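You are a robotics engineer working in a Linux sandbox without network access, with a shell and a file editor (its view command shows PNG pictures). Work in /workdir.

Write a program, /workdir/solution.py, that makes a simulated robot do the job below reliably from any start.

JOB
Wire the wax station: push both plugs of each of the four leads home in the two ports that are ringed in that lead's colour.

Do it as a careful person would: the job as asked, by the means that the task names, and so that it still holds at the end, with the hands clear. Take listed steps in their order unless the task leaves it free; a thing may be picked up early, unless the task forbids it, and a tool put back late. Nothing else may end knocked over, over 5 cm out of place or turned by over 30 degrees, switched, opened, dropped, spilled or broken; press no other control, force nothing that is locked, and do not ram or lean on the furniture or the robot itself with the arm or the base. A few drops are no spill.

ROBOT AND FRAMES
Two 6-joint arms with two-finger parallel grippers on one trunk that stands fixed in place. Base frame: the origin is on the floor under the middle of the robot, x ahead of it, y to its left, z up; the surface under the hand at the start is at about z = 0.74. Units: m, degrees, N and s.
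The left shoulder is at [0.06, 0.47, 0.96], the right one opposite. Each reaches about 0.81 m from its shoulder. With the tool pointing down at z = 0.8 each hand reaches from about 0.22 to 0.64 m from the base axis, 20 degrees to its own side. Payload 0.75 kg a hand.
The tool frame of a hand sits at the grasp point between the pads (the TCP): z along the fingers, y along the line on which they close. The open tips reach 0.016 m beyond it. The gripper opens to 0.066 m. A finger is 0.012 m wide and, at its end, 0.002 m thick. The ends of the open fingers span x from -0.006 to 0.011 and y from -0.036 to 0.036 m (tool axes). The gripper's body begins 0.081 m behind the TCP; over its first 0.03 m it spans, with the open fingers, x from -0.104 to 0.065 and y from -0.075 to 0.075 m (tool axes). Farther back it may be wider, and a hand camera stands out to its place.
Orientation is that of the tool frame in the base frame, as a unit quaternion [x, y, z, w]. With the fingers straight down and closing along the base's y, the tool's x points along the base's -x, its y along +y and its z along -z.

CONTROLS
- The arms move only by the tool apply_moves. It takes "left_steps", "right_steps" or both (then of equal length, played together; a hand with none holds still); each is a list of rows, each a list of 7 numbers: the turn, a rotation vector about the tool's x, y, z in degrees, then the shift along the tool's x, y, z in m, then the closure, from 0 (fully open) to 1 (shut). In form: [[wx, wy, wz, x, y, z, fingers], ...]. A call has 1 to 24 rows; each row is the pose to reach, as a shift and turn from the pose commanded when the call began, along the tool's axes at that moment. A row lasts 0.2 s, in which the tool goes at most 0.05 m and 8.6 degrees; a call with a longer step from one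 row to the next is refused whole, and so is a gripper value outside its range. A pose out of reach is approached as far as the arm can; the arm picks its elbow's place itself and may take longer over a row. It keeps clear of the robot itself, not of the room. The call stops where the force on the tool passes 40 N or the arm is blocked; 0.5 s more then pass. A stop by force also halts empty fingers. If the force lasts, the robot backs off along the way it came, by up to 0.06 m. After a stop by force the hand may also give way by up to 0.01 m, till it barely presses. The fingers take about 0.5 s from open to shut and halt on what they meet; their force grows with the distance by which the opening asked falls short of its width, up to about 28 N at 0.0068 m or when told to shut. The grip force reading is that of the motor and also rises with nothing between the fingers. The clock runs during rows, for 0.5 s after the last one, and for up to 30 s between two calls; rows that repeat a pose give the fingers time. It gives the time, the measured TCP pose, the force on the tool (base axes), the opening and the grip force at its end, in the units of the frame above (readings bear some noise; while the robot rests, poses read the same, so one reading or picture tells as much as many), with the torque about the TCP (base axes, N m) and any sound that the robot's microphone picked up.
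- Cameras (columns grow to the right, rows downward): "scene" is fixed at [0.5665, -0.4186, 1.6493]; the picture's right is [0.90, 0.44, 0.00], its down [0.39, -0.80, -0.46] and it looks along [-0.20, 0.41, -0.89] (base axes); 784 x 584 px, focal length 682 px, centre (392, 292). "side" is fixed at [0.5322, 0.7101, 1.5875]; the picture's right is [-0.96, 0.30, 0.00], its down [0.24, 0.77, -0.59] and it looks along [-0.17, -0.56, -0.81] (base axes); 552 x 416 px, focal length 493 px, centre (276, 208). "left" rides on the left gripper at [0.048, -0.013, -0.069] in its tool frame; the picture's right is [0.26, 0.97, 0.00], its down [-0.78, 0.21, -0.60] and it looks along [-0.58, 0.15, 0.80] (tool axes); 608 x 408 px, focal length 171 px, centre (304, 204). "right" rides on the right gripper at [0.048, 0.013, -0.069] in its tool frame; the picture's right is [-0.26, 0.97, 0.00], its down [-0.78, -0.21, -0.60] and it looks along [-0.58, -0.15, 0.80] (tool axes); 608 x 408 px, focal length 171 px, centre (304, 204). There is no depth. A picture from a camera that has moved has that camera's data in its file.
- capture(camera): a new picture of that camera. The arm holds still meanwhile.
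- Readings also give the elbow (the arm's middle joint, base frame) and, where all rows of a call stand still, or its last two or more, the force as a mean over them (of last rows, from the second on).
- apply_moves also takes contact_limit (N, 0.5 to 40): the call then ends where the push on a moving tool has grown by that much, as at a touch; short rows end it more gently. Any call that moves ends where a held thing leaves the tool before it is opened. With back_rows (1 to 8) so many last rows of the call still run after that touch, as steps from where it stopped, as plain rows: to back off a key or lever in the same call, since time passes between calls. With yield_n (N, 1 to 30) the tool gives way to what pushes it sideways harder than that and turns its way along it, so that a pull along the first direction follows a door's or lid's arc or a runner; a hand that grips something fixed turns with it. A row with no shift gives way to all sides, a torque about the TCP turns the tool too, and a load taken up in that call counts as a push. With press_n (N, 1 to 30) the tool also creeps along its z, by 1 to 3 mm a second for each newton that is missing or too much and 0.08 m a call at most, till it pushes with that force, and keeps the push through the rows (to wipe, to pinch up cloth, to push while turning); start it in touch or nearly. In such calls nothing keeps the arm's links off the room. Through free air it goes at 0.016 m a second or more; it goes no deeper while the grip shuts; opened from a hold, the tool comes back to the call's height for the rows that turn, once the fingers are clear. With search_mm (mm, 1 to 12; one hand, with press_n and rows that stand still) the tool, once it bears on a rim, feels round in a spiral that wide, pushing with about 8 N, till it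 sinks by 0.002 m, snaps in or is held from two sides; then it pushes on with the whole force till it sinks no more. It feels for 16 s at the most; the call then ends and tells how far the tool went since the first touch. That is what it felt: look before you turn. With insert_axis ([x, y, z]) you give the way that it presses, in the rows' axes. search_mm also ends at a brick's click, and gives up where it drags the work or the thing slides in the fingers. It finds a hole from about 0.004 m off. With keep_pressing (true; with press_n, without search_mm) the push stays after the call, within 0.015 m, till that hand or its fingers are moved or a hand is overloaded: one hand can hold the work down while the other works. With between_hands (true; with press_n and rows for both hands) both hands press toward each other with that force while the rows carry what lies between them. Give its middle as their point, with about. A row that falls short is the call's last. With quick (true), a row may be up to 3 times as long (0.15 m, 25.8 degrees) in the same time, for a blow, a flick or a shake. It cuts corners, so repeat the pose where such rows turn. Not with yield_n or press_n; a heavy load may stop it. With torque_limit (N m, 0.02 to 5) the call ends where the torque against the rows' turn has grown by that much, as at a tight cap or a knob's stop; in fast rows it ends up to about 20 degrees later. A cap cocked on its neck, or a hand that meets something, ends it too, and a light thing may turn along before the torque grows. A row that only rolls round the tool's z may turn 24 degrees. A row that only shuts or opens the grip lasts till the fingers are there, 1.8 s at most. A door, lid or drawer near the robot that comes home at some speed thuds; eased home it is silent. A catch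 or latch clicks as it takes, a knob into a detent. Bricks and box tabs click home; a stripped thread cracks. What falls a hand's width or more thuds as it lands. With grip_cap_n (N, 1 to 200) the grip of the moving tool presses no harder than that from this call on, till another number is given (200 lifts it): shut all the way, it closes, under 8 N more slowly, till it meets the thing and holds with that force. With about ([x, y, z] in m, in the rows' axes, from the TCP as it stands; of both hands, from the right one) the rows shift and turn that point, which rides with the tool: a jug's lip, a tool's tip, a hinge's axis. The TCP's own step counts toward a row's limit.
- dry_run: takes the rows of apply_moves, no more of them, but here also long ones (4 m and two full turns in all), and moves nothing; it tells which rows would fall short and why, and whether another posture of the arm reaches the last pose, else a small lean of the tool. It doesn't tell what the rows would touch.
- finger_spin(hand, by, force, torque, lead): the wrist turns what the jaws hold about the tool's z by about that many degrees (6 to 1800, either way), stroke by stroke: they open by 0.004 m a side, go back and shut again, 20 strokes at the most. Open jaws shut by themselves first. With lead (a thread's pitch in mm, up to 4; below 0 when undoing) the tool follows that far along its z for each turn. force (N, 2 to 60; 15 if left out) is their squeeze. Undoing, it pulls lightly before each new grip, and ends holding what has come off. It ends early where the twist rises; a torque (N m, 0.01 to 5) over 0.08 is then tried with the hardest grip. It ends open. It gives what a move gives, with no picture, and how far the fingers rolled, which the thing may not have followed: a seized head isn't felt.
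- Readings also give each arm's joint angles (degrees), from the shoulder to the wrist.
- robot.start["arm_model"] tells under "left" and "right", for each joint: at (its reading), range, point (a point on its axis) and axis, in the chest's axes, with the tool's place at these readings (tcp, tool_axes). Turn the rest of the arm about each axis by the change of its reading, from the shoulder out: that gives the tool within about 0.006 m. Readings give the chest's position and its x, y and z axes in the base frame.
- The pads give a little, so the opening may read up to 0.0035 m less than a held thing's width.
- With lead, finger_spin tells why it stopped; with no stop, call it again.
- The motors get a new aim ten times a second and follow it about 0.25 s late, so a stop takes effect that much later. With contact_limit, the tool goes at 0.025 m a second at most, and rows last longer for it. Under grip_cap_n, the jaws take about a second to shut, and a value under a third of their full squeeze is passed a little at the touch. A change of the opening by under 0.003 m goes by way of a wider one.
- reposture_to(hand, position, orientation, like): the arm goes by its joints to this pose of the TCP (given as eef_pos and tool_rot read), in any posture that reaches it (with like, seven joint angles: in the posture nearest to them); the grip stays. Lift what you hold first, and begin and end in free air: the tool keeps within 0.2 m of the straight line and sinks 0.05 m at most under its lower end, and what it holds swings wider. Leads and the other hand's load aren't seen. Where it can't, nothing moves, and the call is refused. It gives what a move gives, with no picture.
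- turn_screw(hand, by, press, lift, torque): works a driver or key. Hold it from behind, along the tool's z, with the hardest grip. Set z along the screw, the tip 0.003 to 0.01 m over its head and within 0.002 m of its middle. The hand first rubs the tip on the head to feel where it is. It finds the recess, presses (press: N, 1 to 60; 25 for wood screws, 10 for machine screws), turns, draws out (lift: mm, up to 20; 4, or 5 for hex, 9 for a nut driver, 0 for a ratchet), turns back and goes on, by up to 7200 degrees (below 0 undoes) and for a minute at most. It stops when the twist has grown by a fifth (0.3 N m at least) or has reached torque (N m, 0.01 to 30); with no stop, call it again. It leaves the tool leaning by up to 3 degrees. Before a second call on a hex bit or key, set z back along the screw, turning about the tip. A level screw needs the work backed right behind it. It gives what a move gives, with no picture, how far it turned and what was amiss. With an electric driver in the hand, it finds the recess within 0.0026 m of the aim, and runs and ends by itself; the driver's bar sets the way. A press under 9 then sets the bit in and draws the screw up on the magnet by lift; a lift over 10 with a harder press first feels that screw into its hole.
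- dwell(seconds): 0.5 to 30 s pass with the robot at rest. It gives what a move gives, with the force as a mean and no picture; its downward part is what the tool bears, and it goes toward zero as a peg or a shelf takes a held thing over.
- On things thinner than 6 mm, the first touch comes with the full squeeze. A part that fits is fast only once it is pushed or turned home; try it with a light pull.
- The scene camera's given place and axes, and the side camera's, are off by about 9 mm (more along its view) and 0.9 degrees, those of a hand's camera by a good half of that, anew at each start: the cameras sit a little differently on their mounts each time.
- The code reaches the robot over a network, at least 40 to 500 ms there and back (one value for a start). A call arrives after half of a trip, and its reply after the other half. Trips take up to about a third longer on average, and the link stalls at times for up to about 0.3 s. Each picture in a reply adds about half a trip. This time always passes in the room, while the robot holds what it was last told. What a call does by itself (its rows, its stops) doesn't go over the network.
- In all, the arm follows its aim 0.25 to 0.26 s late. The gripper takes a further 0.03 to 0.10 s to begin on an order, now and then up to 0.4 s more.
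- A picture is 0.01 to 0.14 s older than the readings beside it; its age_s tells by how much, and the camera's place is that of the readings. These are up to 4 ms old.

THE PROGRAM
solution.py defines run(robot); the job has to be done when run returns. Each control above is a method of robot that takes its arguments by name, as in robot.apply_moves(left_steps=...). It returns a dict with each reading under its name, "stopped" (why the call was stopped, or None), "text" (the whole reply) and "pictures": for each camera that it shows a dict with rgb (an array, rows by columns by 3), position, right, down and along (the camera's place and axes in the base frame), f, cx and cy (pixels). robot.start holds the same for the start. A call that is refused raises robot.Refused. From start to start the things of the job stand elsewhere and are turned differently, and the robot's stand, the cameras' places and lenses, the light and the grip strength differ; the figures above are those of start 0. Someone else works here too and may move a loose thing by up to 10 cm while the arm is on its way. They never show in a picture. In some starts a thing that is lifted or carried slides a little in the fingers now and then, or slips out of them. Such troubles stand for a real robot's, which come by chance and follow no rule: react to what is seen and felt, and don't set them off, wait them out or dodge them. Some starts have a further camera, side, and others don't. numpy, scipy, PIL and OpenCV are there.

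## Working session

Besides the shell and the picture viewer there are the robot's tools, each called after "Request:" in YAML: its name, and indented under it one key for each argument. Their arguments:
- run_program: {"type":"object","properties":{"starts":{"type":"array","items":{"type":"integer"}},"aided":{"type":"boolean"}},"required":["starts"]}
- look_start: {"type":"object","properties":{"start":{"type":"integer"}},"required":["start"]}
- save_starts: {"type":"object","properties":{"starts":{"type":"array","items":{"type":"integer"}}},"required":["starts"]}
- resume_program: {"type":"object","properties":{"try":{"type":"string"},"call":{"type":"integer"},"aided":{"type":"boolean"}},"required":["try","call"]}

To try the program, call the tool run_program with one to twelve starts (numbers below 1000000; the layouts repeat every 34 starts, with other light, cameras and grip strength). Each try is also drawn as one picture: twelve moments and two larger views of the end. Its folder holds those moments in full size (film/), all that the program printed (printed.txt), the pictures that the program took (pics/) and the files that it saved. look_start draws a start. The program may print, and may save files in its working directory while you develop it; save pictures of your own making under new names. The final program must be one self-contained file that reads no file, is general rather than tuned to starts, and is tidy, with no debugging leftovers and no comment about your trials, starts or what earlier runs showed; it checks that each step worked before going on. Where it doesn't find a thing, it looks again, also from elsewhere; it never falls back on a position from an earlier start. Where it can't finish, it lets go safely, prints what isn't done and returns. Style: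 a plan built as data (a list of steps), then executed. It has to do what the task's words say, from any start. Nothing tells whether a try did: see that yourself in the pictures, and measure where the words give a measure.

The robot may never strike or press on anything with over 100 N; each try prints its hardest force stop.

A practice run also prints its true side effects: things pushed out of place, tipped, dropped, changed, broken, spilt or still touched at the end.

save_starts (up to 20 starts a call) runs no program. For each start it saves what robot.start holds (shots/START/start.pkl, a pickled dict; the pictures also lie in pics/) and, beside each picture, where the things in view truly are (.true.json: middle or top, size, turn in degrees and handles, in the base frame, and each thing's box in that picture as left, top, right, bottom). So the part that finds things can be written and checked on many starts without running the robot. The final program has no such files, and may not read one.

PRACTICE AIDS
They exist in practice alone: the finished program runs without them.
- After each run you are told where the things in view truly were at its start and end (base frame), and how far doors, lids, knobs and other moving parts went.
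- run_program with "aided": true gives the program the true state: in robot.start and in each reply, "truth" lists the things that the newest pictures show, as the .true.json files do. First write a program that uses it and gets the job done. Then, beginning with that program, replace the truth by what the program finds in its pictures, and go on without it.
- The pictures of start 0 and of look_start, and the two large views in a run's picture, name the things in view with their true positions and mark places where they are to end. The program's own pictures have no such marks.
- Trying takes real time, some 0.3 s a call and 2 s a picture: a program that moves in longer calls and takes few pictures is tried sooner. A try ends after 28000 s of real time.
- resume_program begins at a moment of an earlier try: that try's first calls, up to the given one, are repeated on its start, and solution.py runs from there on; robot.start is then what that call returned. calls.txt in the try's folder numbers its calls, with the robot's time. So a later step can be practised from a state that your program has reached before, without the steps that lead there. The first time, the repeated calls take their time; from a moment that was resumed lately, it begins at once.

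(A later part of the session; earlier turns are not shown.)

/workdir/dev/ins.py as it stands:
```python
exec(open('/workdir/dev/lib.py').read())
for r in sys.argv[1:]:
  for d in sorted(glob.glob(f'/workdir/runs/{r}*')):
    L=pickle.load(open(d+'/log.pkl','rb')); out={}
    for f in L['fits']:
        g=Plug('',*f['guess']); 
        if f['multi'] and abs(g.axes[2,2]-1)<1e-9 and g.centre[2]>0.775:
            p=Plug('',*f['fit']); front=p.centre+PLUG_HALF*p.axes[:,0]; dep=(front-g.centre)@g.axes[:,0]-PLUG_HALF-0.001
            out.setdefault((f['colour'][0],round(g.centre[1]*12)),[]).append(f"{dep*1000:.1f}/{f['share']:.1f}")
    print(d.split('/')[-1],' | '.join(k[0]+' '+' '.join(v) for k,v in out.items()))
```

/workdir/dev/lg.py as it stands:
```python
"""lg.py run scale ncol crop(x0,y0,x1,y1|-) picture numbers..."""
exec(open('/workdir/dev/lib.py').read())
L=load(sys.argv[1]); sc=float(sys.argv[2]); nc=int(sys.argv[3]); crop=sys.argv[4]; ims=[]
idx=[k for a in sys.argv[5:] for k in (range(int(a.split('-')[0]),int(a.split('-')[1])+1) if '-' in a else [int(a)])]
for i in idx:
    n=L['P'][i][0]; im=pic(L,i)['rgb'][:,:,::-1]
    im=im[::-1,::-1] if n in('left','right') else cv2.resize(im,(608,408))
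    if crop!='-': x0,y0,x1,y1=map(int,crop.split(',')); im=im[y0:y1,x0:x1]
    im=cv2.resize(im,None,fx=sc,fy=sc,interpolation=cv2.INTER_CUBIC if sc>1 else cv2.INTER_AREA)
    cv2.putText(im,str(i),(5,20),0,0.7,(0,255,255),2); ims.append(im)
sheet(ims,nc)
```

```bash
cd /workdir; python3 dev/ins.py 018; python3 dev/br.py 018_start102 | cut -c1-260 | sed -n 11,110p
```

```text
018_start102 b 0.2/0.7 -0.4/0.7 | b -0.4/0.7 -0.3/0.7 | r -0.2/0.8 -0.2/0.6 | r -0.2/0.8 -0.4/0.8 | g 0.3/0.7 -0.1/0.6 | g -0.4/0.8 -0.4/0.8 | y -0.1/0.8 -0.1/0.8 | y 0.0/0.8
018_start103 b 0.2/0.7 -0.2/0.8 | b 0.3/0.7 -0.2/0.8 | y 0.1/0.8 -0.3/0.8 | y -0.3/0.8 -0.4/0.9 | g 0.2/0.7 0.0/0.7 | g -0.3/0.8 -0.0/0.8 | r 0.0/0.8 0.1/0.8 | r -0.1/0.8
018_start104 r -0.1/0.7 -0.3/0.8 | r -0.5/0.8 -0.7/0.8 | y -0.2/0.8 -0.5/0.8 | y -0.2/0.8 -0.3/0.8 | b -0.3/0.7 -0.5/0.8 | b -0.1/0.7 -0.4/0.8 | g 0.2/0.7 0.0/0.7 | g 0.2/0.7
018_start105 r -0.6/0.8 -0.8/0.8 | y 0.1/0.8 -0.2/0.8 | r 0.2/0.8 0.3/0.8 | y -0.3/0.9 -0.5/0.9 | b -0.0/0.8 -0.4/0.8 | b -0.2/0.8 -0.3/0.9 | g -0.3/0.8 -0.4/0.8 | g 0.3/0.8
018_start24 b 0.2/0.8 -0.4/0.8 | b 0.2/0.8 -0.4/0.8 | r 0.1/0.6 -2.9/0.8 -2.9/0.8 -0.1/0.6 -0.2/0.7 | r -0.3/0.7 -0.8/0.8 -0.9/0.8 | g 0.0/0.7 -0.2/0.8 | g -0.3/0.8 -1.9/0.8 -1.5/0.8 -0.6/0.7 | y 0.1/0.7 -0.1/0.7 -0.3/0.7 | y -0.1/0.7 -0.3/0.8 -0.2/0.8
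018_start25 y 0.1/0.8 -0.1/0.8 | r -0.0/0.8 -0.2/0.8 | y -0.2/0.8 -0.3/0.9 | r -0.8/0.8 -0.7/0.8 | b -0.1/0.6 -0.0/0.6 | b -0.0/0.6 -0.1/0.7 | g -0.2/0.6 -0.3/0.7 | g -0.3/0.7
018_start26 r -0.5/0.7 -0.4/0.7 | r -0.7/0.8 -0.9/0.8 | y 0.0/0.7 -0.2/0.8 | y -0.2/0.8 -0.1/0.8 | b 0.0/0.8 -0.4/0.8 | b 0.0/0.8 0.0/0.8 | g 0.3/0.7 -0.2/0.8 | g -0.0/0.8
018_start27 y -0.3/0.8 -0.6/0.8 | y -0.4/0.8 -0.4/0.8 | b -0.2/0.6 -0.4/0.6 | b -0.2/0.7 -0.3/0.7 | r -0.0/0.8 -0.3/0.8 | r -0.2/0.8 -0.2/0.8 | g -0.1/0.6 -0.0/0.6 | g -0.1/0.6
018_start30 y 0.1/0.8 -0.5/0.8 -0.4/0.8 -0.4/0.9 | r 0.3/0.8 0.6/0.0 0.3/0.8 -0.0/0.8 | y -0.2/0.9 -0.0/0.8 -0.3/0.8 -0.3/0.8 | r -0.2/0.8 9.6/0.1 -0.0/0.8 -0.2/0.8 -0.3/0.8 | b -0.3/0.8 -0.4/0.8 -0.5/0.8 -0.4/0.8 -0.4/0.9 | g -0.2/0.8 -0.5/0.8 -1.4/0.8 -1.1/0.8 -0.5/0.8 -0.4/0.8 | g 0.2/0.8 -1.7/0.6 -2.1/0.6 -0.5/0.6 -0.8/0.7 -1.0/0.7 | b 0.1/0.8 -1.1/0.8 -1.3/0.8 -1.3/0.8 -0.8/0.9
018_start31 b 0.0/0.8 -0.5/0.8 | b 0.1/0.8 -0.1/0.8 | y -0.1/0.9 -0.3/0.8 | y -0.3/0.8 -0.4/0.8 | r 0.4/0.7 0.0/0.7 | r 0.4/0.8 0.4/0.8 | g 0.2/0.8 0.1/0.8 | g -0.5/0.9
018_start32 y -0.3/0.8 -0.3/0.9 | y -0.2/0.8 -0.3/0.8 | b -0.4/0.7 -0.6/0.7 | b -0.5/0.7 -0.7/0.7 | r -0.0/0.8 -0.4/0.8 | r -0.2/0.8 -0.3/0.8 | g 0.1/0.6 -0.2/0.6 | g -0.1/0.6
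018_start33 y -0.0/0.8 -0.2/0.8 | y -0.3/0.8 -0.5/0.8 | b 0.0/0.8 -0.1/0.8 | b -0.0/0.8 -0.3/0.8 | g 0.2/0.8 -0.0/0.9 | g -0.1/0.9 -0.2/0.9 | r -0.1/0.7 -0.1/0.8 | r -0.0/0.8
[33 t65 p16] [-0.1 -0.3 -0.2 1.5 -0.8 -2.4] [-6.5 -1.4 3.3] [0.1 -0.1 -0.1]
[33 t65 p16] PLAN  g[399, -197, 749]-73 b[425, -266, 749]-83 y[309, -194, 749]-88 r[380, 1, 749]-78 r[333, 488, 749]91 y[356, 281, 749]95 g[277, 270, 749]91 b[375, 220, 749]97
[33 t65 p16] MOVE cost 0.58 b[425, -266, 749]-83 port y -0.166 hold [1.2 0. 12.8] tilt 30 roll 0 gap 0.024 seat 0 tail b[375, 220, 749]97 crowd 0.02
      right hand: seat it.
      p17 fit [4.4 0.3 0.6] p-0.6 y-1.1 s0.95 S down [1.3 1.5 1.9] gap 11.8
[41 t110 p17] towed to [378. -514. 860.] tail b[376, -43, 749]90?
      p18 fit [-0.6 0.1 1.] p3.6 y0.9 s0.56 ring[0.1 0.3] S 0:-18.1(-1.8,-0.4) 0:-14.5(-0.3,0.6) 0:-12.0(0.4,0.4) 0:-10.1(0.7,0.6) 4:-7.3(-1.0,1.2) 8:-6.0 12:-4.2 16:-3.5 20:-2.4 SNAP 24:1.1 24:1.5 ring[0.1 0.4]
      p19 fit [1.2 -0.2 0.2] p-2.3 y0.4 s0.67 (review)
[62 t145 p20] PLAN  b[396, -30, 749]69 y[308, -194, 749]-86 g[398, -203, 748]-75 r[380, 0, 749]-78 r[333, 488, 749]91? y[356, 281, 749]95? g[277, 270, 749]91?
[62 t145 p20] MOVE cost 0.30 b[396, -30, 749]69 port y -0.030 hold [1.7 0. 13.8] tilt 30 roll 8 gap 0.024 seat 10 tail None crowd 0.00
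      right hand: seat it.
      p21 fit [0.3 -0. 0.5] p-0.8 y0.0 s0.98 S down [1.2 1.6 2.5] gap 11.6
      p22 fit [0.7 0.3 0.3] p0.3 y0.5 s0.66 ring[0 0.4] S 0:-18.5(-1.3,-0.4) 0:-15.3(-0.9,0.5) 0:-11.5(-0.2,-0.3) 0:-8.9(0.6,0.9) 4:-8.5(0.7,1.1) 8:-8.2 12:-6.2 16:-5.5 20:-4.1 24:-1.2 BLK SNAP 28:0.6 BLK 28:1.8 ring[-0.2 0.6]
      p23 fit [0.6 0. 0.3] p-0.4 y0.1 s0.70 (review) (review)
[92 t203 p25] PLAN  r[333, 488, 748]91 g[398, -203, 749]-75 r[382, -1, 749]-76 y[308, -194, 749]-86? y[356, 281, 749]95? g[277, 270, 749]91?
[92 t203 p25] MOVE cost 0.07 r[333, 488, 748]91 port y 0.354 hold [1.2 0. 12.8] tilt 30 roll 0 gap 0.024 seat 15 tail r[382, -1, 749]-76 crowd 0.00
      left hand: seat it.
      p26 fit [0.2 0.2 -0.] p-0.9 y-0.0 s0.97 S down [1.2 -0.2 2.3] STOP stopped in row 1 (left hand): the force on the tool passed its limit a
[99 t221 p26] ** Step 'grasp' failed: the left arm stopped in row 1 (left hand): the force on the tool passed its limit at 40 N (the readings are from after the stop); the commanded pose is now the measured one.
[102 t226 p26] PLAN  g[398, -203, 749]-75? r[382, -1, 749]-76? y[308, -194, 749]-86? y[356, 281, 749]95? g[277, 270, 749]91?
      (review)
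[106 t235 p28] PLAN  g[275, 272, 748]92 y[357, 283, 748]95 r[381, -1, 748]-76 r[330, 487, 748]91 g[398, -203, 749]-75? y[308, -194, 749]-86?
[106 t235 p28] MOVE cost 0.72 r[330, 487, 748]91 port y 0.354 hold [3.8 0. 11.3] tilt 30 roll 0 gap 0.024 seat 15 tail r[381, -1, 748]-76 crowd 0.00
      left hand: seat it.
      p29 fit [0.4 -0.4 0.1] p-0.9 y0.5 s0.96 S down [-0.3 -0.7 2.3] gap 11.6
[115 t262 p29] towed to [317. 556. 824.] tail r[372, 72, 748]-83?
      p30 fit [-0.5 -0.1 0.7] p2.4 y1.1 s0.71 ring[-0.4 -0.4] S 0:-18.0(-0.9,-0.7) 0:-14.8(-0.4,-0.9) 0:-12.4(-0.4,-0.2) 0:-9.4(-1.6,-0.3) 4:-7.9(-1.0,0.5) 8:-6.6 12:-5.4 16:-4.5 20:-3.2 SNAP 24:0.6 24:1.0 ring[-0.2 0.1]
      p31 fit [0.8 0.2 0.3] p-1.0 y-0.2 s0.77 (review)
[136 t296 p32] PLAN  r[378, 47, 749]-52 y[357, 274, 749]95 g[275, 272, 748]92? g[398, -203, 749]-75? y[308, -194, 749]-86?
[136 t296 p32] MOVE cost 0.51 r[378, 47, 749]-52 port y 0.082 hold [0.9 0. 12.2] tilt 22 roll 0 gap 0.024 seat 0 tail None crowd 0.00
      left hand: seat it.
      p33 fit [0.2 0.2 0.3] p-1.2 y-0.1 s0.98 S down [-0.1 -0.6 2.4] gap 11.7
      p34 fit [1.4 0.1 1.3] p-0.0 y0.2 s0.74 ring[0 0.1] S 0:-18.4(-1.0,0.6) 0:-15.6(-0.4,0.4) 0:-13.0(-0.7,0.5) 0:-10.3(0.4,0.3) 4:-8.0(-0.4,0.4) 8:-7.5 12:-6.2 16:-5.0 20:-3.3 SNAP 24:0.5 24:0.7 ring[0.1 0.2]
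      p35 fit [0.8 0.3 0.3] p-0.9 y-0.9 s0.79 (review) (review) (review)
[171 t365 p38] PLAN  g[270, 271, 748]86 g[397, -203, 749]-75 y[357, 283, 748]95 y[308, -194, 749]-86?
[171 t365 p38] MOVE cost 2.33 g[397, -203, 749]-75 port y -0.297 hold [-6.3 0. 15.8] tilt -25 roll 0 gap 0.019 seat None tail g[270, 271, 748]86 crowd 0.00
      right hand: lay it.
      p39 fit [0. -0.1 0.3] p0.7 y-0.1 s0.84 S down [1.4 -0.4 1.6] gap 11.7
[180 t400 p39] towed to [258. -470. 818.] tail g[266, 35, 748]89?
      down [0.1 1.5 0.3] (review)
[187 t414 p40] PLAN  g[319, -362, 748]-67 y[320, -193, 749]-75 g[266, 35, 748]89? y[357, 283, 748]95?
[187 t414 p40] MOVE cost 0.03 g[319, -362, 748]-67 port y -0.296 hold [1.2 0. 12.8] tilt 30 roll 0 gap 0.024 seat -10 tail None crowd 0.00
      right hand: seat it.
      p41 fit [-0.6 0.1 0.1] p-0.6 y-0.0 s0.97 S down [1.5 1.2 2.3] gap 12.0
      p42 fit [-0.9 0.2 0.5] p2.6 y1.2 s0.59 ring[0.2 0.2] S 0:-19.6(0.5,0.4) 0:-16.0(-0.5,-0.5) 0:-12.1(0.3,-0.8) 0:-9.4(0.5,0.3) 4:-7.6(1.2,0.7) 8:-6.2 12:-5.4 16:-4.3 20:-1.8 SNAP 24:0.6 24:0.7 ring[0.1 0.4]
      p43 fit [1.3 -0.1 0.3] p-1.7 y-0.3 s0.65 (review)
[215 t465 p44] PLAN  g[299, 76, 748]79 y[320, -193, 749]-75? y[357, 283, 748]95?
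[215 t465 p44] MOVE cost 0.41 g[299, 76, 748]79 port y 0.026 hold [1.2 0. 12.8] tilt 30 roll 0 gap 0.024 seat -10 tail None crowd 0.00
      left hand: seat it.
      p45 fit [1. 0.1 0.4] p-1.0 y0.2 s0.97 S down [0.4 -0.2 2.5] gap 12.0
      p46 fit [-1.1 0. 0.2] p1.0 y0.2 s0.65 ring[0.2 0.3] S 0:-18.5(0.6,-0.6) 0:-15.7(-1.0,0.1) 0:-11.7(0.8,-0.6) 0:-9.4(-0.7,0.9) 4:-7.9(-0.5,1.1) 8:-7.6 12:-6.5 16:-4.8 SNAP 20:-0.7 20:0.4 ring[0.3 0.7]
      p47 fit [0.6 0.1 0.2] p0.3 y-0.0 s0.82 (review) (review)
[245 t524 p49] PLAN  y[327, -196, 748]-76 y[358, 283, 748]95
[245 t524 p49] MOVE cost 1.50 y[327, -196, 748]-76 port y 0.138 hold [1.2 0. 12.8] tilt 30 roll 0 gap 0.024 seat None tail None crowd 0.00
      right hand: lay it.
      p50 fit [0.8 0.5 0.6] p-0.1 y-0.6 s0.99 S down [0.6 -0.2 2.2] gap 11.7 down [2.9 -0.1 0.6] (review)
[261 t561 p51] PLAN  y[283, -127, 748]-58 y[358, 283, 748]95?
[261 t561 p51] MOVE cost 0.48 y[283, -127, 748]-58 port y 0.138 hold [1.7 0. 13.8] tilt 30 roll -8 gap 0.024 seat 0 tail None crowd 0.00
      left hand: seat it.
      p52 fit [-0.6 0.2 -0.6] p-1.5 y-0.3 s0.99 S down [0.1 -1.5 3.9] gap 11.6
      p53 fit [0.9 -0. 1.1] p1.5 y0.6 s0.73 ring[-0.2 0.1] S 0:-22.3(-1.1,0.6) 0:-17.5(0.1,0.4) 0:-15.8(1.6,-0.4) 0:-13.7(-0.1,-0.9) 4:-13.4(-0.1,-0.9) 8:-10.9 12:-9.0 16:-6.1 20:-4.0 SNAP 24:0.1 24:0.8 ring[-0.2 0.3]
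      p54 fit [0.9 -0. 0.3] p-0.6 y-0.2 s0.82 (review)
[289 t612 p55] PLAN  y[370, 307, 749]74
[289 t612 p55] MOVE cost 2.04 y[370, 307, 749]74 port y 0.294 hold [1.2 0. 12.8] tilt 30 roll 0 gap 0.024 seat 10 tail None crowd 0.10
      left hand: seat it.
      p56 fit [-0.1 0.1 -0.1] p-0.3 y0.4 s0.73 S down [1.6 -1.4 2.] gap 11.5
      p57 fit [-0.6 0.1 0.1] p0.1 y0.8 s0.48 ring[-0.2 0.1] S 0:-22.7(-0.0,-0.1) 0:-19.0(-0.2,0.1) 0:-16.0(-0.7,-0.6) 0:-12.7(-0.7,-0.1) 4:-10.5(-0.9,0.6) 8:-9.6 12:-9.2 16:-6.8 20:-4.5 SNAP 24:-0.7 24:0.8 ring[0.1 0.3]
      p58 fit [1. 0. 0.2] p-0.3 y-0.2 s0.83
[316 t661 p58] PLAN 
      ring[-0.1 0.]
      p59 fit [0.8 0. 0.2] p-0.6 y0.7 s0.63 ring[0.1 0.4]
      p60 fit [0.9 -0.1 0.2] p-0.3 y0.1 s0.84 ring[0.3 0.2]
      p61 fit [0.6 0.3 0.3] p-0.3 y-0.7 s0.82 ring[0.4 0.5]
      p62 fit [0.6 0. 0.2] p0.0 y0.1 s0.79 ring[0.2 0.5]
      p63 fit [0.7 0.1 0.2] p-0.7 y-0.4 s0.71 ring[0.1 0.3]
      p64 fit [0.6 -0.2 0.3] p-1.2 y0.6 s0.70 ring[0.2 0.7]
      p65 fit [0.9 0.3 0.2] p-1.3 y-1.1 s0.64
[331 t693 p65] PLAN 
[334 t700 p65] ** Done: all eight plugs are home.
[334 t700 p65] END real 1144 cpu 88
     
```

View /workdir/runs/018_start102/film.png

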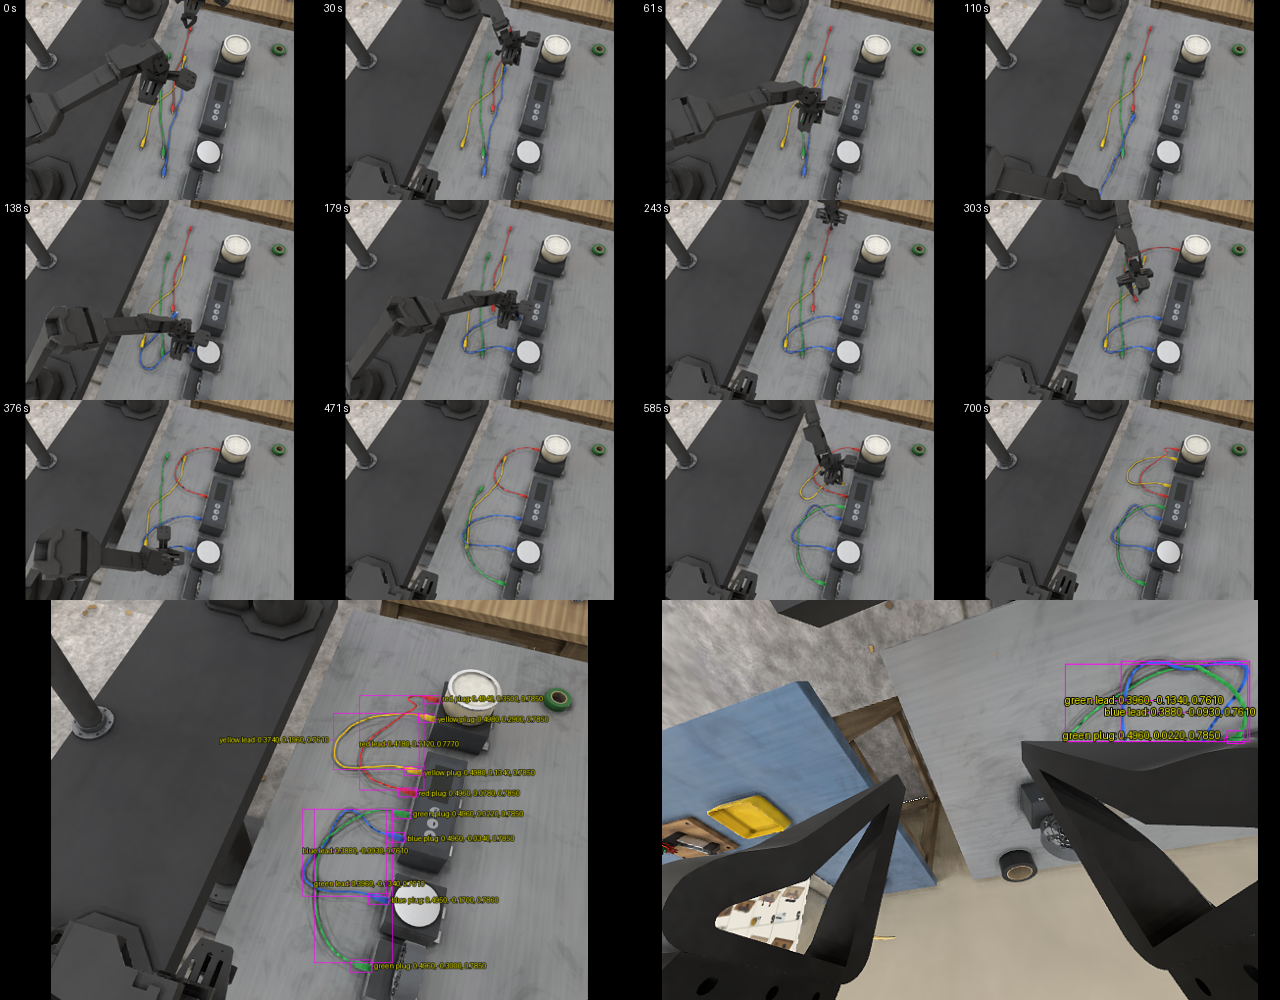

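```bash
cd /workdir; python3 dev/lg.py 018_start102 1.3 3 100,60,510,408 31 56 57 58 59 60; grep -n "HEARD" runs/018_start102/dbg.txt | cut -c1-150; grep -n -B8 -A6 "STOP stopped" runs/018_start102/dbg.txt | cut -c1-220
```

```text
50:[55 t=134 p=18] HEARD snap
80:[82 t=183 p=22] HEARD snap
125:[129 t=286 p=30] HEARD snap
153:[159 t=341 p=34] HEARD snap
198:[208 t=454 p=42] HEARD snap
225:[236 t=508 p=46] HEARD snap
267:[282 t=602 p=53] HEARD snap
295:[311 t=656 p=57] HEARD snap
71-[74 t=172 p=22]   feed 0.0 [-11.5  -0.2  -0.3] F [-5.2, -7.6, 1.7]
72-[75 t=173 p=22]   feed 0.0 [-8.9  0.6  0.9] F [-2.9, -2.7, 2.4]
73-[76 t=175 p=22]   feed 4.0 [-8.5  0.7  1.1] F [-1.4, 2.8, -2.0]
74-[77 t=176 p=22]   feed 8.0 [-8.2  0.5  1.3] F [-10.1, -4.8, -2.0]
75-[78 t=178 p=22]   feed 12.0 [-6.2  0.6  1.5] F [-8.2, 1.8, -3.0]
76-[79 t=179 p=22]   feed 16.0 [-5.5  0.7  1.9] F [-14.0, -0.8, -3.4]
77-[80 t=180 p=22]   feed 20.0 [-4.1  0.4  2.3] F [-17.1, -0.8, -2.8]
78-[81 t=182 p=22]   feed 24.0 [-1.2  0.4  4.4] F [-21.8, -2.5, -1.3]
79:[82 t=183 p=22] STOP stopped in row 3 (right hand): the arm was blocked; the commanded pose
80-[82 t=183 p=22] HEARD snap
81-[82 t=183 p=22]   feed 28.0 [0.6 0.4 3.5] F [3.1, 3.3, -0.5]
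82:[83 t=185 p=22] STOP stopped in row 5 (right hand): the arm was blocked; the commanded pose
83-[83 t=185 p=22]   feed 28.0 [1.8 0.7 1.8] F [0.5, 0.1, 1.2]
84-[87 t=190 p=23]   ring [ 0.  -0.2  0.6]
85-[87 t=190 p=23]   fit [0.6 0.  0.3] pitch -0.4 yaw 0.1 share 0.70
86-[87 t=190 p=23] PLAN review | y[308, -194, 749]-86? g[398, -203, 748]-75? r[380, 0, 749]-78? r[333, 488, 749]91? y[356, 281, 749]95? g[277, 270, 749]91?
87-[88 t=194 p=23]   went right [ 430. -216.  865.] off [-1.5  1.5  0.5]
88-[89 t=194 p=24] PLAN review | g[398, -203, 749]-75 r[382, -1, 749]-76 y[308, -194, 749]-86? r[333, 488, 749]91? y[356, 281, 749]95? g[277, 270, 749]91?
89-[91 t=203 p=24]   went left [365. 500. 865.] off [ 3.6 -0.1 -3.1]
90-[92 t=203 p=25] PLAN begin hover grasp lift tow seat let_go inspect | r[333, 488, 748]91 g[398, -203, 749]-75 r[382, -1, 749]-76 y[308, -194, 749]-86? y[356, 281, 749]95? g[277, 270, 749]91?
91-[92 t=203 p=25] MOVE cost 0.07 r[333, 488, 748]91 port y 0.354 hold [ 1.2  0.  12.8] tilt 30 roll 0 gap 0.024 seat 15 tail r[382, -1, 749]-76 crowd 0.00
92-[92 t=203 p=25] ** Red plug, left hand: seat it.
93-[93 t=210 p=25]   went left [333. 482. 792.] off [ 4.5 -2.3 -0.4]
94-[94 t=210 p=26]   fit [ 0.2  0.2 -0. ] pitch -0.9 yaw -0.0 share 0.97
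95-[97 t=218 p=26]   settled [ 0.6 -0.4  0.1] sag [ 0.  -0.5  0.4 -0.   1.   0.2] q [ -18.   21.  134.   42.   43. -143.]
96-[98 t=220 p=26]   down [ 1.2 -0.2  2.3] F [-5.4, -1.2, 11.6]
97:[99 t=221 p=26] STOP stopped in row 1 (left hand): the force on the tool passed its limit a
98-[99 t=221 p=26] ** Step 'grasp' failed: the left arm stopped in row 1 (left hand): the force on the tool passed its limit at 40 N (the readings are from after the stop); the commanded pose is now the measured one.
99-[102 t=226 p=26] PLAN search | g[398, -203, 749]-75? r[382, -1, 749]-76? y[308, -194, 749]-86? y[356, 281, 749]95? g[277, 270, 749]91?
100-[103 t=230 p=26]   went left [328. 433. 928.] off [-1.1 -0.   0.4]
101-[104 t=230 p=27] PLAN review | r[330, 487, 748]91 y[356, 282, 748]95 g[274, 272, 748]91 g[398, -203, 749]-75? r[382, -1, 749]-76? y[308, -194, 749]-86?
102-[105 t=235 p=27]   went left [390.  99. 896.] off [-3.1  1.1 -7.5]
103-[106 t=235 p=28] PLAN begin hover grasp lift tow seat let_go inspect | g[275, 272, 748]92 y[357, 283, 748]95 r[381, -1, 748]-76 r[330, 487, 748]91 g[398, -203, 749]-75? y[308, -194, 749]-86?
```

View /workdir/dev/a.png

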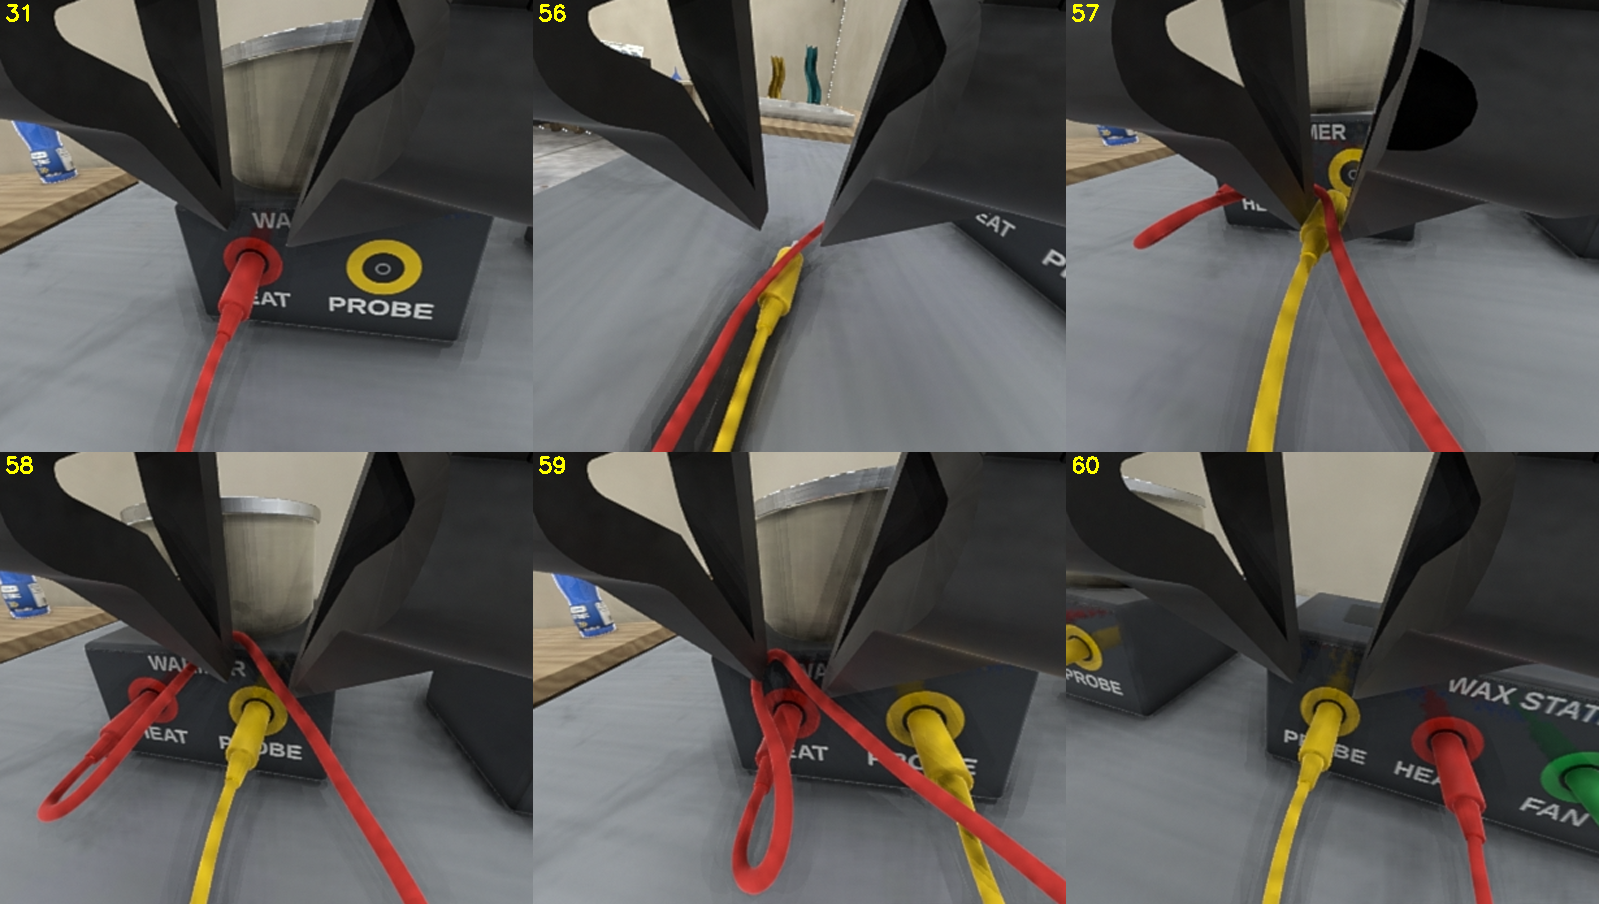

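```bash
cd /workdir; python3 dev/br.py 018_start30 | cut -c1-250 | sed -n 11,200p; grep -n "HEARD" runs/018_start30/dbg.txt | cut -c1-100
```

```text
[33 t75 p16] [-0. -0.1 0.1 1.7 -0.6 -0.] [2.1 -3.4 -3.9] [0.4 -0.2 0.1]
[33 t75 p16] PLAN  b[403, -312, 746]-81 r[460, -171, 746]-62 g[250, -341, 746]-93 g[273, 147, 746]87 b[338, 171, 746]98 r[459, 301, 745]81 y[491, 499, 746]90 y[494, 15, 746]77
[33 t75 p16] MOVE cost 1.49 y[491, 499, 746]90 port y 0.296 hold [4.4 0. 12.9] tilt 22 roll -15 gap 0.024 seat 10 tail y[494, 15, 746]77! crowd 0.01
      left hand: seat it.
      p17 fit [0.1 0.1 0.4] p-0.2 y0.1 s0.98 S down [-0.8 0.1 4.2] gap 11.4
[42 t135 p17] towed to [255. 581. 984.] tail y[408, 219, 746]-67?
      p18 fit [-1. 0. 0.1] p-0.4 y0.4 s0.77 ring[0 0.] S 0:-21.8(-0.3,0.3) 0:-18.7(1.2,-0.1) 0:-15.6(0.9,-1.2) 0:-12.6(-0.1,-0.4) 4:-12.2(-0.2,0.2) 8:-11.7 12:-10.2 16:-7.1 20:-4.5 SNAP 24:-1.6 24:-0.3 ring[0 0.6]
      p19 fit [1.1 0.3 0.2] p-1.2 y-0.4 s0.85 (review) (review)
[66 t190 p21] PLAN  b[403, -316, 745]-80 r[460, -176, 745]-66 y[423, 188, 746]-57 r[457, 305, 746]73 g[250, -341, 746]-93? g[273, 147, 746]87? b[338, 171, 746]98?
[66 t190 p21] MOVE cost 1.16 r[460, -176, 745]-66 port y 0.084 hold [1.7 0. 13.8] tilt 30 roll 8 gap 0.024 seat 30 tail r[457, 305, 746]73! crowd 0.00
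      right hand: seat it.
      p22 fit [0.6 -0.5 0.9] p-0.0 y0.1 s0.98 S down [-0.6 0.6 3.3] gap 11.6
[74 t224 p22] towed to [256. -315. 822.] tail r[408, 148, 746]73?
      p23 fit [-0.2 0.1 1.1] p2.6 y0.1 s0.64 ring[-0.2 -0.] S 0:-18.7(-1.1,-0.2) 0:-14.8(-0.9,0.4) 0:-12.5(0.1,-0.8) 0:-8.9(-0.9,-0.1) 4:-7.5(-1.0,0.8) 8:-6.5 12:-5.2 16:-4.6 20:-3.4 BLK 24:-1.1 BLK SNAP 28:-0.7 BLK 28:0.8 ring[-0.7 0.5]
      p24 fit [1.4 -0.2 0.2] p-1.9 y1.2 s0.78 (review)
[97 t272 p25] PLAN  y[413, 182, 745]-59 b[337, 173, 746]97 r[385, 112, 746]79 b[403, -316, 745]-80? g[250, -341, 746]-93? g[273, 147, 746]87?
[97 t272 p25] MOVE cost 0.70 y[413, 182, 745]-59 port y 0.140 hold [1.7 0. 13.8] tilt 30 roll -8 gap 0.024 seat 0 tail None crowd 0.00
      left hand: seat it.
      p26 fit [1.6 0. 1.1] p0.2 y-0.1 s0.97 S down [1.8 -0.4 3.2] gap 11.6
      p27 fit [0.3 0.2 3.1] p2.0 y-0.2 s0.82 ring[0.1 -0.] S 0:-21.8(-0.1,-0.2) 0:-19.0(1.0,-0.4) 0:-16.2(0.1,-0.7) 0:-12.7(-0.3,-0.1) 4:-10.4(-0.1,0.2) 8:-9.4 12:-6.1 16:-4.1 SNAP 20:-0.8 20:0.4 ring[-0.1 0.4]
      p28 fit [0.8 -0.1 0.1] p-0.7 y0.1 s0.87 (review)
[122 t326 p29] PLAN  r[385, 113, 746]79 b[337, 174, 746]98 b[403, -316, 745]-80? g[250, -341, 746]-93? g[273, 147, 746]87?
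[122 t326 p29] MOVE cost 0.56 r[385, 113, 746]79 port y 0.356 hold [1.2 0. 12.8] tilt 30 roll 0 gap 0.024 seat 15 tail None crowd 0.00
      left hand: seat it.
      p30 fit [-0.1 -0.3 1.] p-0.0 y0.2 s0.71 S down [0.4 -0. 2.2] gap 11.9
      p31 fit [-0.8 0.1 0.9] p-2.3 y0.1 s0.77 ring[-0.1 0.3] S 0:-18.7(-1.4,-0.2) 0:-14.7(-0.6,0.3) 0:-12.8(-1.0,0.0) 0:-9.1(-0.5,0.4) 4:-7.9(-0.4,0.7) 8:-7.0 12:-5.8 16:-5.3 20:-2.9 SNAP 24:-0.9 24:-0.6 ring[0 0.2]
      p32 fit [0.8 0.2 0.2] p-0.7 y-0.4 s0.81 (review) (review)
[152 t392 p34] PLAN  b[402, -315, 746]-80 g[250, -341, 746]-93? g[273, 147, 746]87?
[169 t432 p42] PLAN  g[272, 149, 746]87 g[249, -343, 746]-93 b[402, -316, 746]-80
[169 t432 p42] MOVE cost 0.00 b[402, -316, 746]-80 port y -0.164 hold [1.2 0. 12.8] tilt 30 roll 0 gap 0.024 seat 0 tail None crowd 0.00
      right hand: seat it.
      p43 fit [0.2 0.4 0.2] p0.0 y-0.1 s0.97 S down [0.3 0.5 3.6] gap 11.7
      p44 fit [-0.5 -0. 1.1] p1.7 y0.0 s0.78 ring[-0.2 0.3] S 0:-17.9(-0.7,0.2) 0:-14.7(-0.3,-0.0) 0:-12.6(-0.7,-0.4) 0:-9.4(0.1,0.1) 4:-8.8(-0.5,0.3) 8:-7.0 12:-5.7 16:-3.7 SNAP 20:-0.6 20:1.0 ring[-0.2 0.3]
      p45 fit [0.7 -0.1 0.2] p-0.7 y0.2 s0.80
[196 t491 p45] PLAN  g[272, 149, 746]87? g[249, -343, 746]-93?
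[213 t530 p53] PLAN  g[272, 150, 746]88 g[249, -343, 745]-93
[213 t530 p53] MOVE cost 0.30 g[249, -343, 745]-93 port y -0.294 hold [1.7 0. 13.8] tilt 30 roll -8 gap 0.024 seat -10 tail g[272, 150, 746]88 crowd 0.00
      right hand: seat it.
      p54 fit [0.5 0.3 0.6] p-0.3 y0.2 s0.94 S down [1.5 0.4 3.4] gap 11.4
[222 t563 p54] towed to [316. -453. 820.] tail g[281, 30, 746]94?
      p55 fit [-1.1 0.1 0.6] p2.7 y0.0 s0.71 ring[0.4 0.2] S 0:-18.8(-0.1,0.1) 0:-14.6(-0.6,0.7) 0:-11.1(-0.9,-0.0) 0:-9.1(0.2,0.1) 4:-7.8(-0.1,0.3) 8:-7.0 12:-4.8 16:-3.4 20:-1.8 SNAP 24:0.7 24:0.9 ring[0 0.3]
      p56 fit [0.8 0.1 0.2] p-1.2 y-0.5 s0.78
[241 t598 p56] PLAN  g[281, 30, 746]94?
[258 t636 p64] PLAN  g[270, 41, 746]94
[258 t636 p64] MOVE cost 0.36 g[270, 41, 746]94 port y 0.028 hold [1.2 0. 12.8] tilt 30 roll 0 gap 0.024 seat 20 tail None crowd 0.00
      right hand: seat it.
      p65 fit [0.9 -0.2 0.4] p-1.0 y-0.5 s0.98 S down [-0.4 0.3 2.1] gap 11.4
      p66 fit [-1.3 0.2 -0.1] p1.2 y-0.2 s0.72 ring[-0.4 0.2] S 0:-18.2(-0.7,0.0) 0:-14.4(-1.1,0.5) 0:-12.6(-0.4,0.2) 0:-9.4(1.0,1.6) S 0:-18.0(-0.2,0.1) 0:-15.8(-0.9,-1.2) 0:-10.9(-1.2,-0.2) 0:-9.3(-0.2,-0.1) 4:-7.2(-0.6,0.1) 8:-6.7 12:-6.2 16:-5.4 
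      p67 fit [1.2 -0.2 0.2] p-0.9 y1.2 s0.80
[290 t705 p67] PLAN 
[307 t745 p75] PLAN 
[315 t764 p79] PLAN  b[337, 173, 746]98
[315 t764 p79] MOVE cost 3.05 b[337, 173, 746]98 port y -0.028 hold [1.7 0. 13.8] tilt 30 roll 8 gap 0.024 seat -20 tail None crowd 0.18
      left hand: seat it.
      p80 fit [0.2 -0.3 0.7] p-0.3 y0.2 s0.75 S down [-1. 0.5 2.] gap 12.0 POP, POP
      p81 fit [-0.9 -0. 0.2] p2.9 y-0.1 s0.56 ring[0.5 0.2] S 0:-18.6(0.9,0.1) 0:-15.3(0.5,0.8) 0:-12.6(0.7,1.3) 0:-9.7(-0.1,0.3) 4:-8.6(0.1,0.2) 8:-7.0 12:-5.3 SNAP 16:-1.8 16:-0.4 ring[0.2 0.3]
      p82 fit [1.1 -0. 0.2] p-0.4 y-0.4 s0.77
[338 t815 p82] PLAN 
      ring[0.2 0.2]
      p83 fit [10.7 -0.7 0.3] p2.7 y-0.5 s0.12
[340 t820 p83] ** Step 'inspect' failed: a red port is empty.
[340 t820 p83] PLAN 
      ring[0 0.1]
      p84 fit [0.5 -0.2 0.1] p-0.1 y0.6 s0.85 ring[0.2 0.2]
      p85 fit [1. -0.1 0.1] p-0.4 y0.1 s0.84 ring[0.1 0.3]
      p86 fit [1.6 -0.3 0.] p-0.1 y0.6 s0.04
[346 t834 p86] ** Step 'inspect' failed: a red port is empty.
[346 t834 p86] PLAN 
      ring[0.2 0.4]
      p87 fit [-0.7 -0.4 -0.1] p-1.3 y1.8 s0.61
[348 t838 p87] ** Step 'inspect' failed: a green plug is loose.
[348 t838 p87] PLAN 
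      ring[-0.2 0.2]
      p88 fit [0.6 -0.1 0.2] p-0.3 y0.3 s0.80 ring[-0.1 0.5]
      p89 fit [0.5 0.1 0.2] p0.4 y-0.2 s0.77
[353 t852 p89] PLAN 
[366 t884 p95] PLAN  r[496, 28, 746]107 r[448, 281, 746]129
[366 t884 p95] MOVE cost 0.00 g[493, 28, 785]1 port y 0.028 hold [1.2 0. 12.8] tilt 30 roll -5 gap 0.024 seat -5 tail None crowd 0.56
      left hand: seat it. ring[0.2 0.3]
      p96 fit [-1.1 -0.5 0.] p0.3 y1.9 s0.58 S down [1.7 -2.1 3.5] gap 11.8 4:-2.0(-1.5,-0.0) 8:-2.0 12:-1.9 16:-1.5 20:-1.2 24:-0.9 BLK 28:-0.6 BLK 32:-0.4 BLK 36:0.0 ring[0.2 0.3]
      p97 fit [0.5 -0. 0.1] p0.6 y0.3 s0.62 (review) (review)
[389 t942 p99] PLAN  r[449, 282, 746]131 r[468, 45, 746]-39
[389 t942 p99] MOVE cost 3.01 r[468, 45, 746]-39 port y 0.084 hold [-16.2 0. 20.5] tilt 25 roll 0 gap 0.019 seat None tail r[449, 282, 746]131! crowd 0.00
      left hand: lay it.
      p100 fit [1.3 1.3 0.9] p-0.5 y-3.3 s0.51 S down [1.6 -1.7 3.7] gap 11.4
[397 t986 p100] towed to [247. -103. 1016.] tail r[415, 209, 746]65?
      down [5.7 2.3 4.] (review) (review)
[406 t1010 p102] PLAN  r[359, -79, 746]66 r[447, 184, 747]67
[406 t1010 p102] MOVE cost 2.19 r[447, 184, 747]67 port y 0.356 hold [-1.4 0. 14.3] tilt 30 roll 0 gap 0.024 seat 15 tail None crowd 0.00
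      left hand: seat it.
      p103 fit [-0.1 2. 0.1] p-0.7 y-6.5 s0.25
[408 t1018 p103] ** Step 'hover' failed: the plug is not where it was.
      (review)
[410 t1026 p104] PLAN  r[445, 185, 746]52 r[359, -79, 746]66?
[410 t1026 p104] MOVE cost 1.36 r[445, 185, 746]52 port y 0.356 hold [1.7 0. 13.8] tilt 30 roll -8 gap 0.024 seat 15 tail None crowd 0.00
      left hand: seat it.
      p105 fit [0.4 -3.5 0.1] p-0.1 y0.4 s0.26
[412 t1034 p105] ** Step 'hover' failed: the plug lies otherwise than it seemed.
[412 t1034 p105] PLAN  r[359, -79, 746]66? r[444, 183, 759]55
[412 t1034 p105] MOVE cost 2.00 r[444, 183, 759]55 port y 0.356 hold [-0.8 0. 15.3] tilt 30 roll -8 gap 0.024 seat None tail None crowd 0.00
      left hand: lay it.
      p106 fit [0.8 0.3 -0.] p-0.9 y0.7 s0.87 S down [0.2 1.3 -0.1] gap 11.3 STOP stopped in row 5 (left hand): the force on the tool passed its limit a
[422 t1060 p106] ** Step 'lay_down' failed: the left arm stopped in row 5 (left hand): the force on the tool passed its limit at 45 N (the readings are from after the stop); the commanded pose is now the measured one.
      down [-1.4 -3. 8.3] (review)
[429 t1076 p107] PLAN  r[446, 192, 746]39 r[359, -79, 746]66?
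[429 t1076 p107] MOVE cost 1.59 r[446, 192, 746]39 port y 0.356 hold [1.2 0. 12.8] tilt 30 roll 0 gap 0.024 seat 15 tail None crowd 0.00
      left hand: seat it.
      p108 fit [-0.2 -0.3 0.8] p-0.4 y0.1 s0.97 S down [0.6 0.1 2.3] gap 11.4
      p109 fit [-0.1 -0.1 1.] p1.0 y-0.2 s0.83 ring[-0.2 -0.3] S 0:-19.9(0.6,-0.7) 0:-15.9(-0.7,-0.5) 0:-10.0(-0.5,-0.2) 0:-10.3(-0.1,-0.9) 4:-7.8(-0.8,0.6) 8:-7.3 12:-5.9 16:-4.6 SNAP 20:-0.3 20:0.3 ring[-0.2 0.3]
      p110 fit [1. -0. 0.2] p-1.0 y0.9 s0.82 (review)
[457 t1138 p111] PLAN  r[401, 8, 746]-11
[457 t1138 p111] MOVE cost 0.53 r[401, 8, 746]-11 port y 0.084 hold [1.2 0. 12.8] tilt 30 roll 0 gap 0.024 seat 0 tail None crowd 0.00
      left hand: seat it.
      p112 fit [10.7 -0.4 2.8] p-0.1 y0.5 s0.77 S down [2.3 0.1 1.1] gap 11.9
      p113 fit [1.5 -0.3 -2.9] p-10.2 y3.0 s0.86 ring[0.3 -0.2] S 0:-13.1(8.5,-2.2) 0:-13.0(7.4,-2.9) 0:-12.6(6.3,-3.1) 0:-11.9(3.5,-5.7) S 0:-18.4(-1.6,2.6) 0:-15.3(-2.0,3.1) 0:-13.2(-2.5,1.8) 0:-12.6(-2.9,1.3) S 0:-19.8(0.5,0.5) 0:-17.1(-0.5,1.0) 0
      p114 fit [0.8 0.2 -1.1] p-2.5 y0.3 s0.73 ring[0 0.1] S 0:-18.6(-0.5,1.4) 0:-14.9(-1.0,1.4) 0:-12.5(-1.2,-0.5) 0:-11.6(-1.9,-1.2) S 0:-19.8(0.9,0.7) 0:-15.4(0.6,1.2) 0:-12.5(0.2,1.6) 0:-11.5(-0.6,0.6) 4:-11.4(-0.6,0.4) 8:-11.1 12:-11.0 -0:-17.1(
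      p115 fit [0.7 0.1 0.] p3.3 y-0.0 s0.69 ring[0.1 0.] S 0:-18.8(-0.6,0.9) 0:-16.3(-0.8,1.3) 0:-13.6(-0.9,2.0) 0:-11.2(-1.6,0.6) S 0:-18.2(1.3,1.2) 0:-16.6(0.8,0.6) 0:-13.4(-0.1,1.7) 0:-11.0(0.4,2.5) 4:-10.7(0.1,2.5) 8:-10.7 12:-10.6 -0:-15.1(-0.1
      p116 fit [0.4 0. 0.1] p2.9 y-0.3 s0.80 ring[0.4 0.3] S 0:-19.1(0.1,-1.3) 0:-15.1(-0.4,-1.1) 0:-12.8(-1.0,-1.1) 0:-9.7(-0.3,-2.0) 4:-8.7(0.4,-2.1) 8:-8.0 12:-6.7 16:-5.6 SNAP 20:-1.4 20:-1.2 ring[0.3 0.7]
      p117 fit [1.3 -0.1 0.2] p-2.0 y0.9 s0.76
[540 t1302 p117] PLAN 
      ring[0.1 0.2]
      p118 fit [0.8 -0.1 0.2] p-1.0 y1.0 s0.81 ring[0 0.2]
      p119 fit [0.6 -0.1 0.1] p-0.6 y0.2 s0.82 ring[0.2 0.4]
      p120 fit [0.7 -0. 0.1] p-0.8 y0.4 s0.81 ring[0.1 0.3]
      p121 fit [0.2 -1.2 0.1] p-1.8 y3.9 s0.70 ring[0 -0.1]
      p122 fit [-0.1 1.1 0.1] p-0.5 y-3.6 s0.83 ring[-0.2 0.5]
      p123 fit [0.5 0.8 0.1] p-0.0 y-2.5 s0.83 ring[0 0.3]
      p124 fit [-0.3 0.8 0.1] p1.2 y-2.3 s0.84
[555 t1336 p124] ** Step 'inspect' failed: a green plug is loose.
[555 t1336 p124] PLAN 
[555 t1336 p124] MOVE cost 0.00 g[497, -295, 785]1 port y -0.294 hold [1.2 0. 12.8] tilt 30 roll -10 gap 0.024 seat -10 tail None crowd 0.00
      right hand: seat it. ring[0 0.3]
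      p125 fit [-0.1 0.9 -0.] p0.4 y-2.5 s0.84 S down [-1.5 -0.1 -2.2] gap 11.7 4:-0.9(-0.1,-0.8) 8:-0.9 12:-0.9 16:-0.9 20:-0.7 24:-0.7 28:-0.5 32:0.4 36:1.2 ring[-0.1 0.1]
      p126 fit [0.5 0.1 0.2] p-0.1 y-0.5 s0.75
[574 t1371 p126] PLAN 
      ring[-0.3 0.5]
      p127 fit [0.6 0.8 0.] p-0.5 y-2.4 s0.84 ring[-0.3 0.1]
      p128 fit [-0.2 1.2 0.1] p-0.0 y-3.6 s0.84
[578 t1379 p128] ** Step 'inspect' failed: a blue plug is loose.
[578 t1379 p128] PLAN 
[578 t1379 p128] MOVE cost 0.00 b[494, -28, 785]1 port y -0.028 hold [1.2 0. 12.8] tilt 30 roll 5 gap 0.024 seat 5 tail None crowd 0.01
      right hand: seat it. ring[-0.3 0.1]
      p129 fit [-0.2 1.2 0.2] p0.3 y-3.6 s0.84 S down [-0.6 1.8 1.3] gap 11.6 4:-1.0(0.2,-0.1) 8:-0.7 12:-0.5 16:-0.3 20:-0.3 24:-0.2 BLK 28:-0.2 BLK 32:-0.1 BLK 36:0.0 ring[-0.2 -0.2]
      p130 fit [0.2 0.1 0.2] p0.4 y-0.2 s0.85
[596 t1411 p130] PLAN 
      ring[0.1 0.4]
      p131 fit [0.6 0.2 0.2] p-0.2 y-0.6 s0.79 ring[-0.3 0.3]
      p132 fit [0.6 0.7 0.1] p0.1 y-2.2 s0.86 ring[0.2 0.4]
      p133 fit [0.1 -1.1 0.] p-1.5 y3.8 s0.72 ring[0.1 0.4]
      p134 fit [1. -0.2 0.1] p-1.4 y1.1 s0.77 ring[0.2 0.3]
      p135 fit [0.7 -0.1 0.1] p-0.3 y0.3 s0.82 ring[0 0.2]
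      p136 fit [0.6 -0. 0.1] p-0.1 y0.2 s0.85 ring[-0.1 0.2]
      p137 fit [0.7 -0.1 0.2] p-0.7 y0.9 s0.80
[611 t1446 p137] PLAN 
[614 t1453 p137] ** Done: all eight plugs are home.
[614 t1453 p137] END real 2831 cpu 199
     
50:[56 t=164 p=18] HEARD snap
84:[89 t=254 p=23] HEARD snap
112:[115 t=313 p=27] HEARD snap
140:[142 t=371 p=31] HEARD snap
178:[191 t=483 p=44] HEARD snap
214:[236 t=590 p=55] HEARD snap
255:[285 t=697 p=66] HEARD snap
283:[322 t=786 p=80] HEARD pop, pop
295:[333 t=807 p=81] HEARD snap
426:[450 t=1125 p=109] HEARD snap
509:[535 t=1294 p=116] HEARD snap
```

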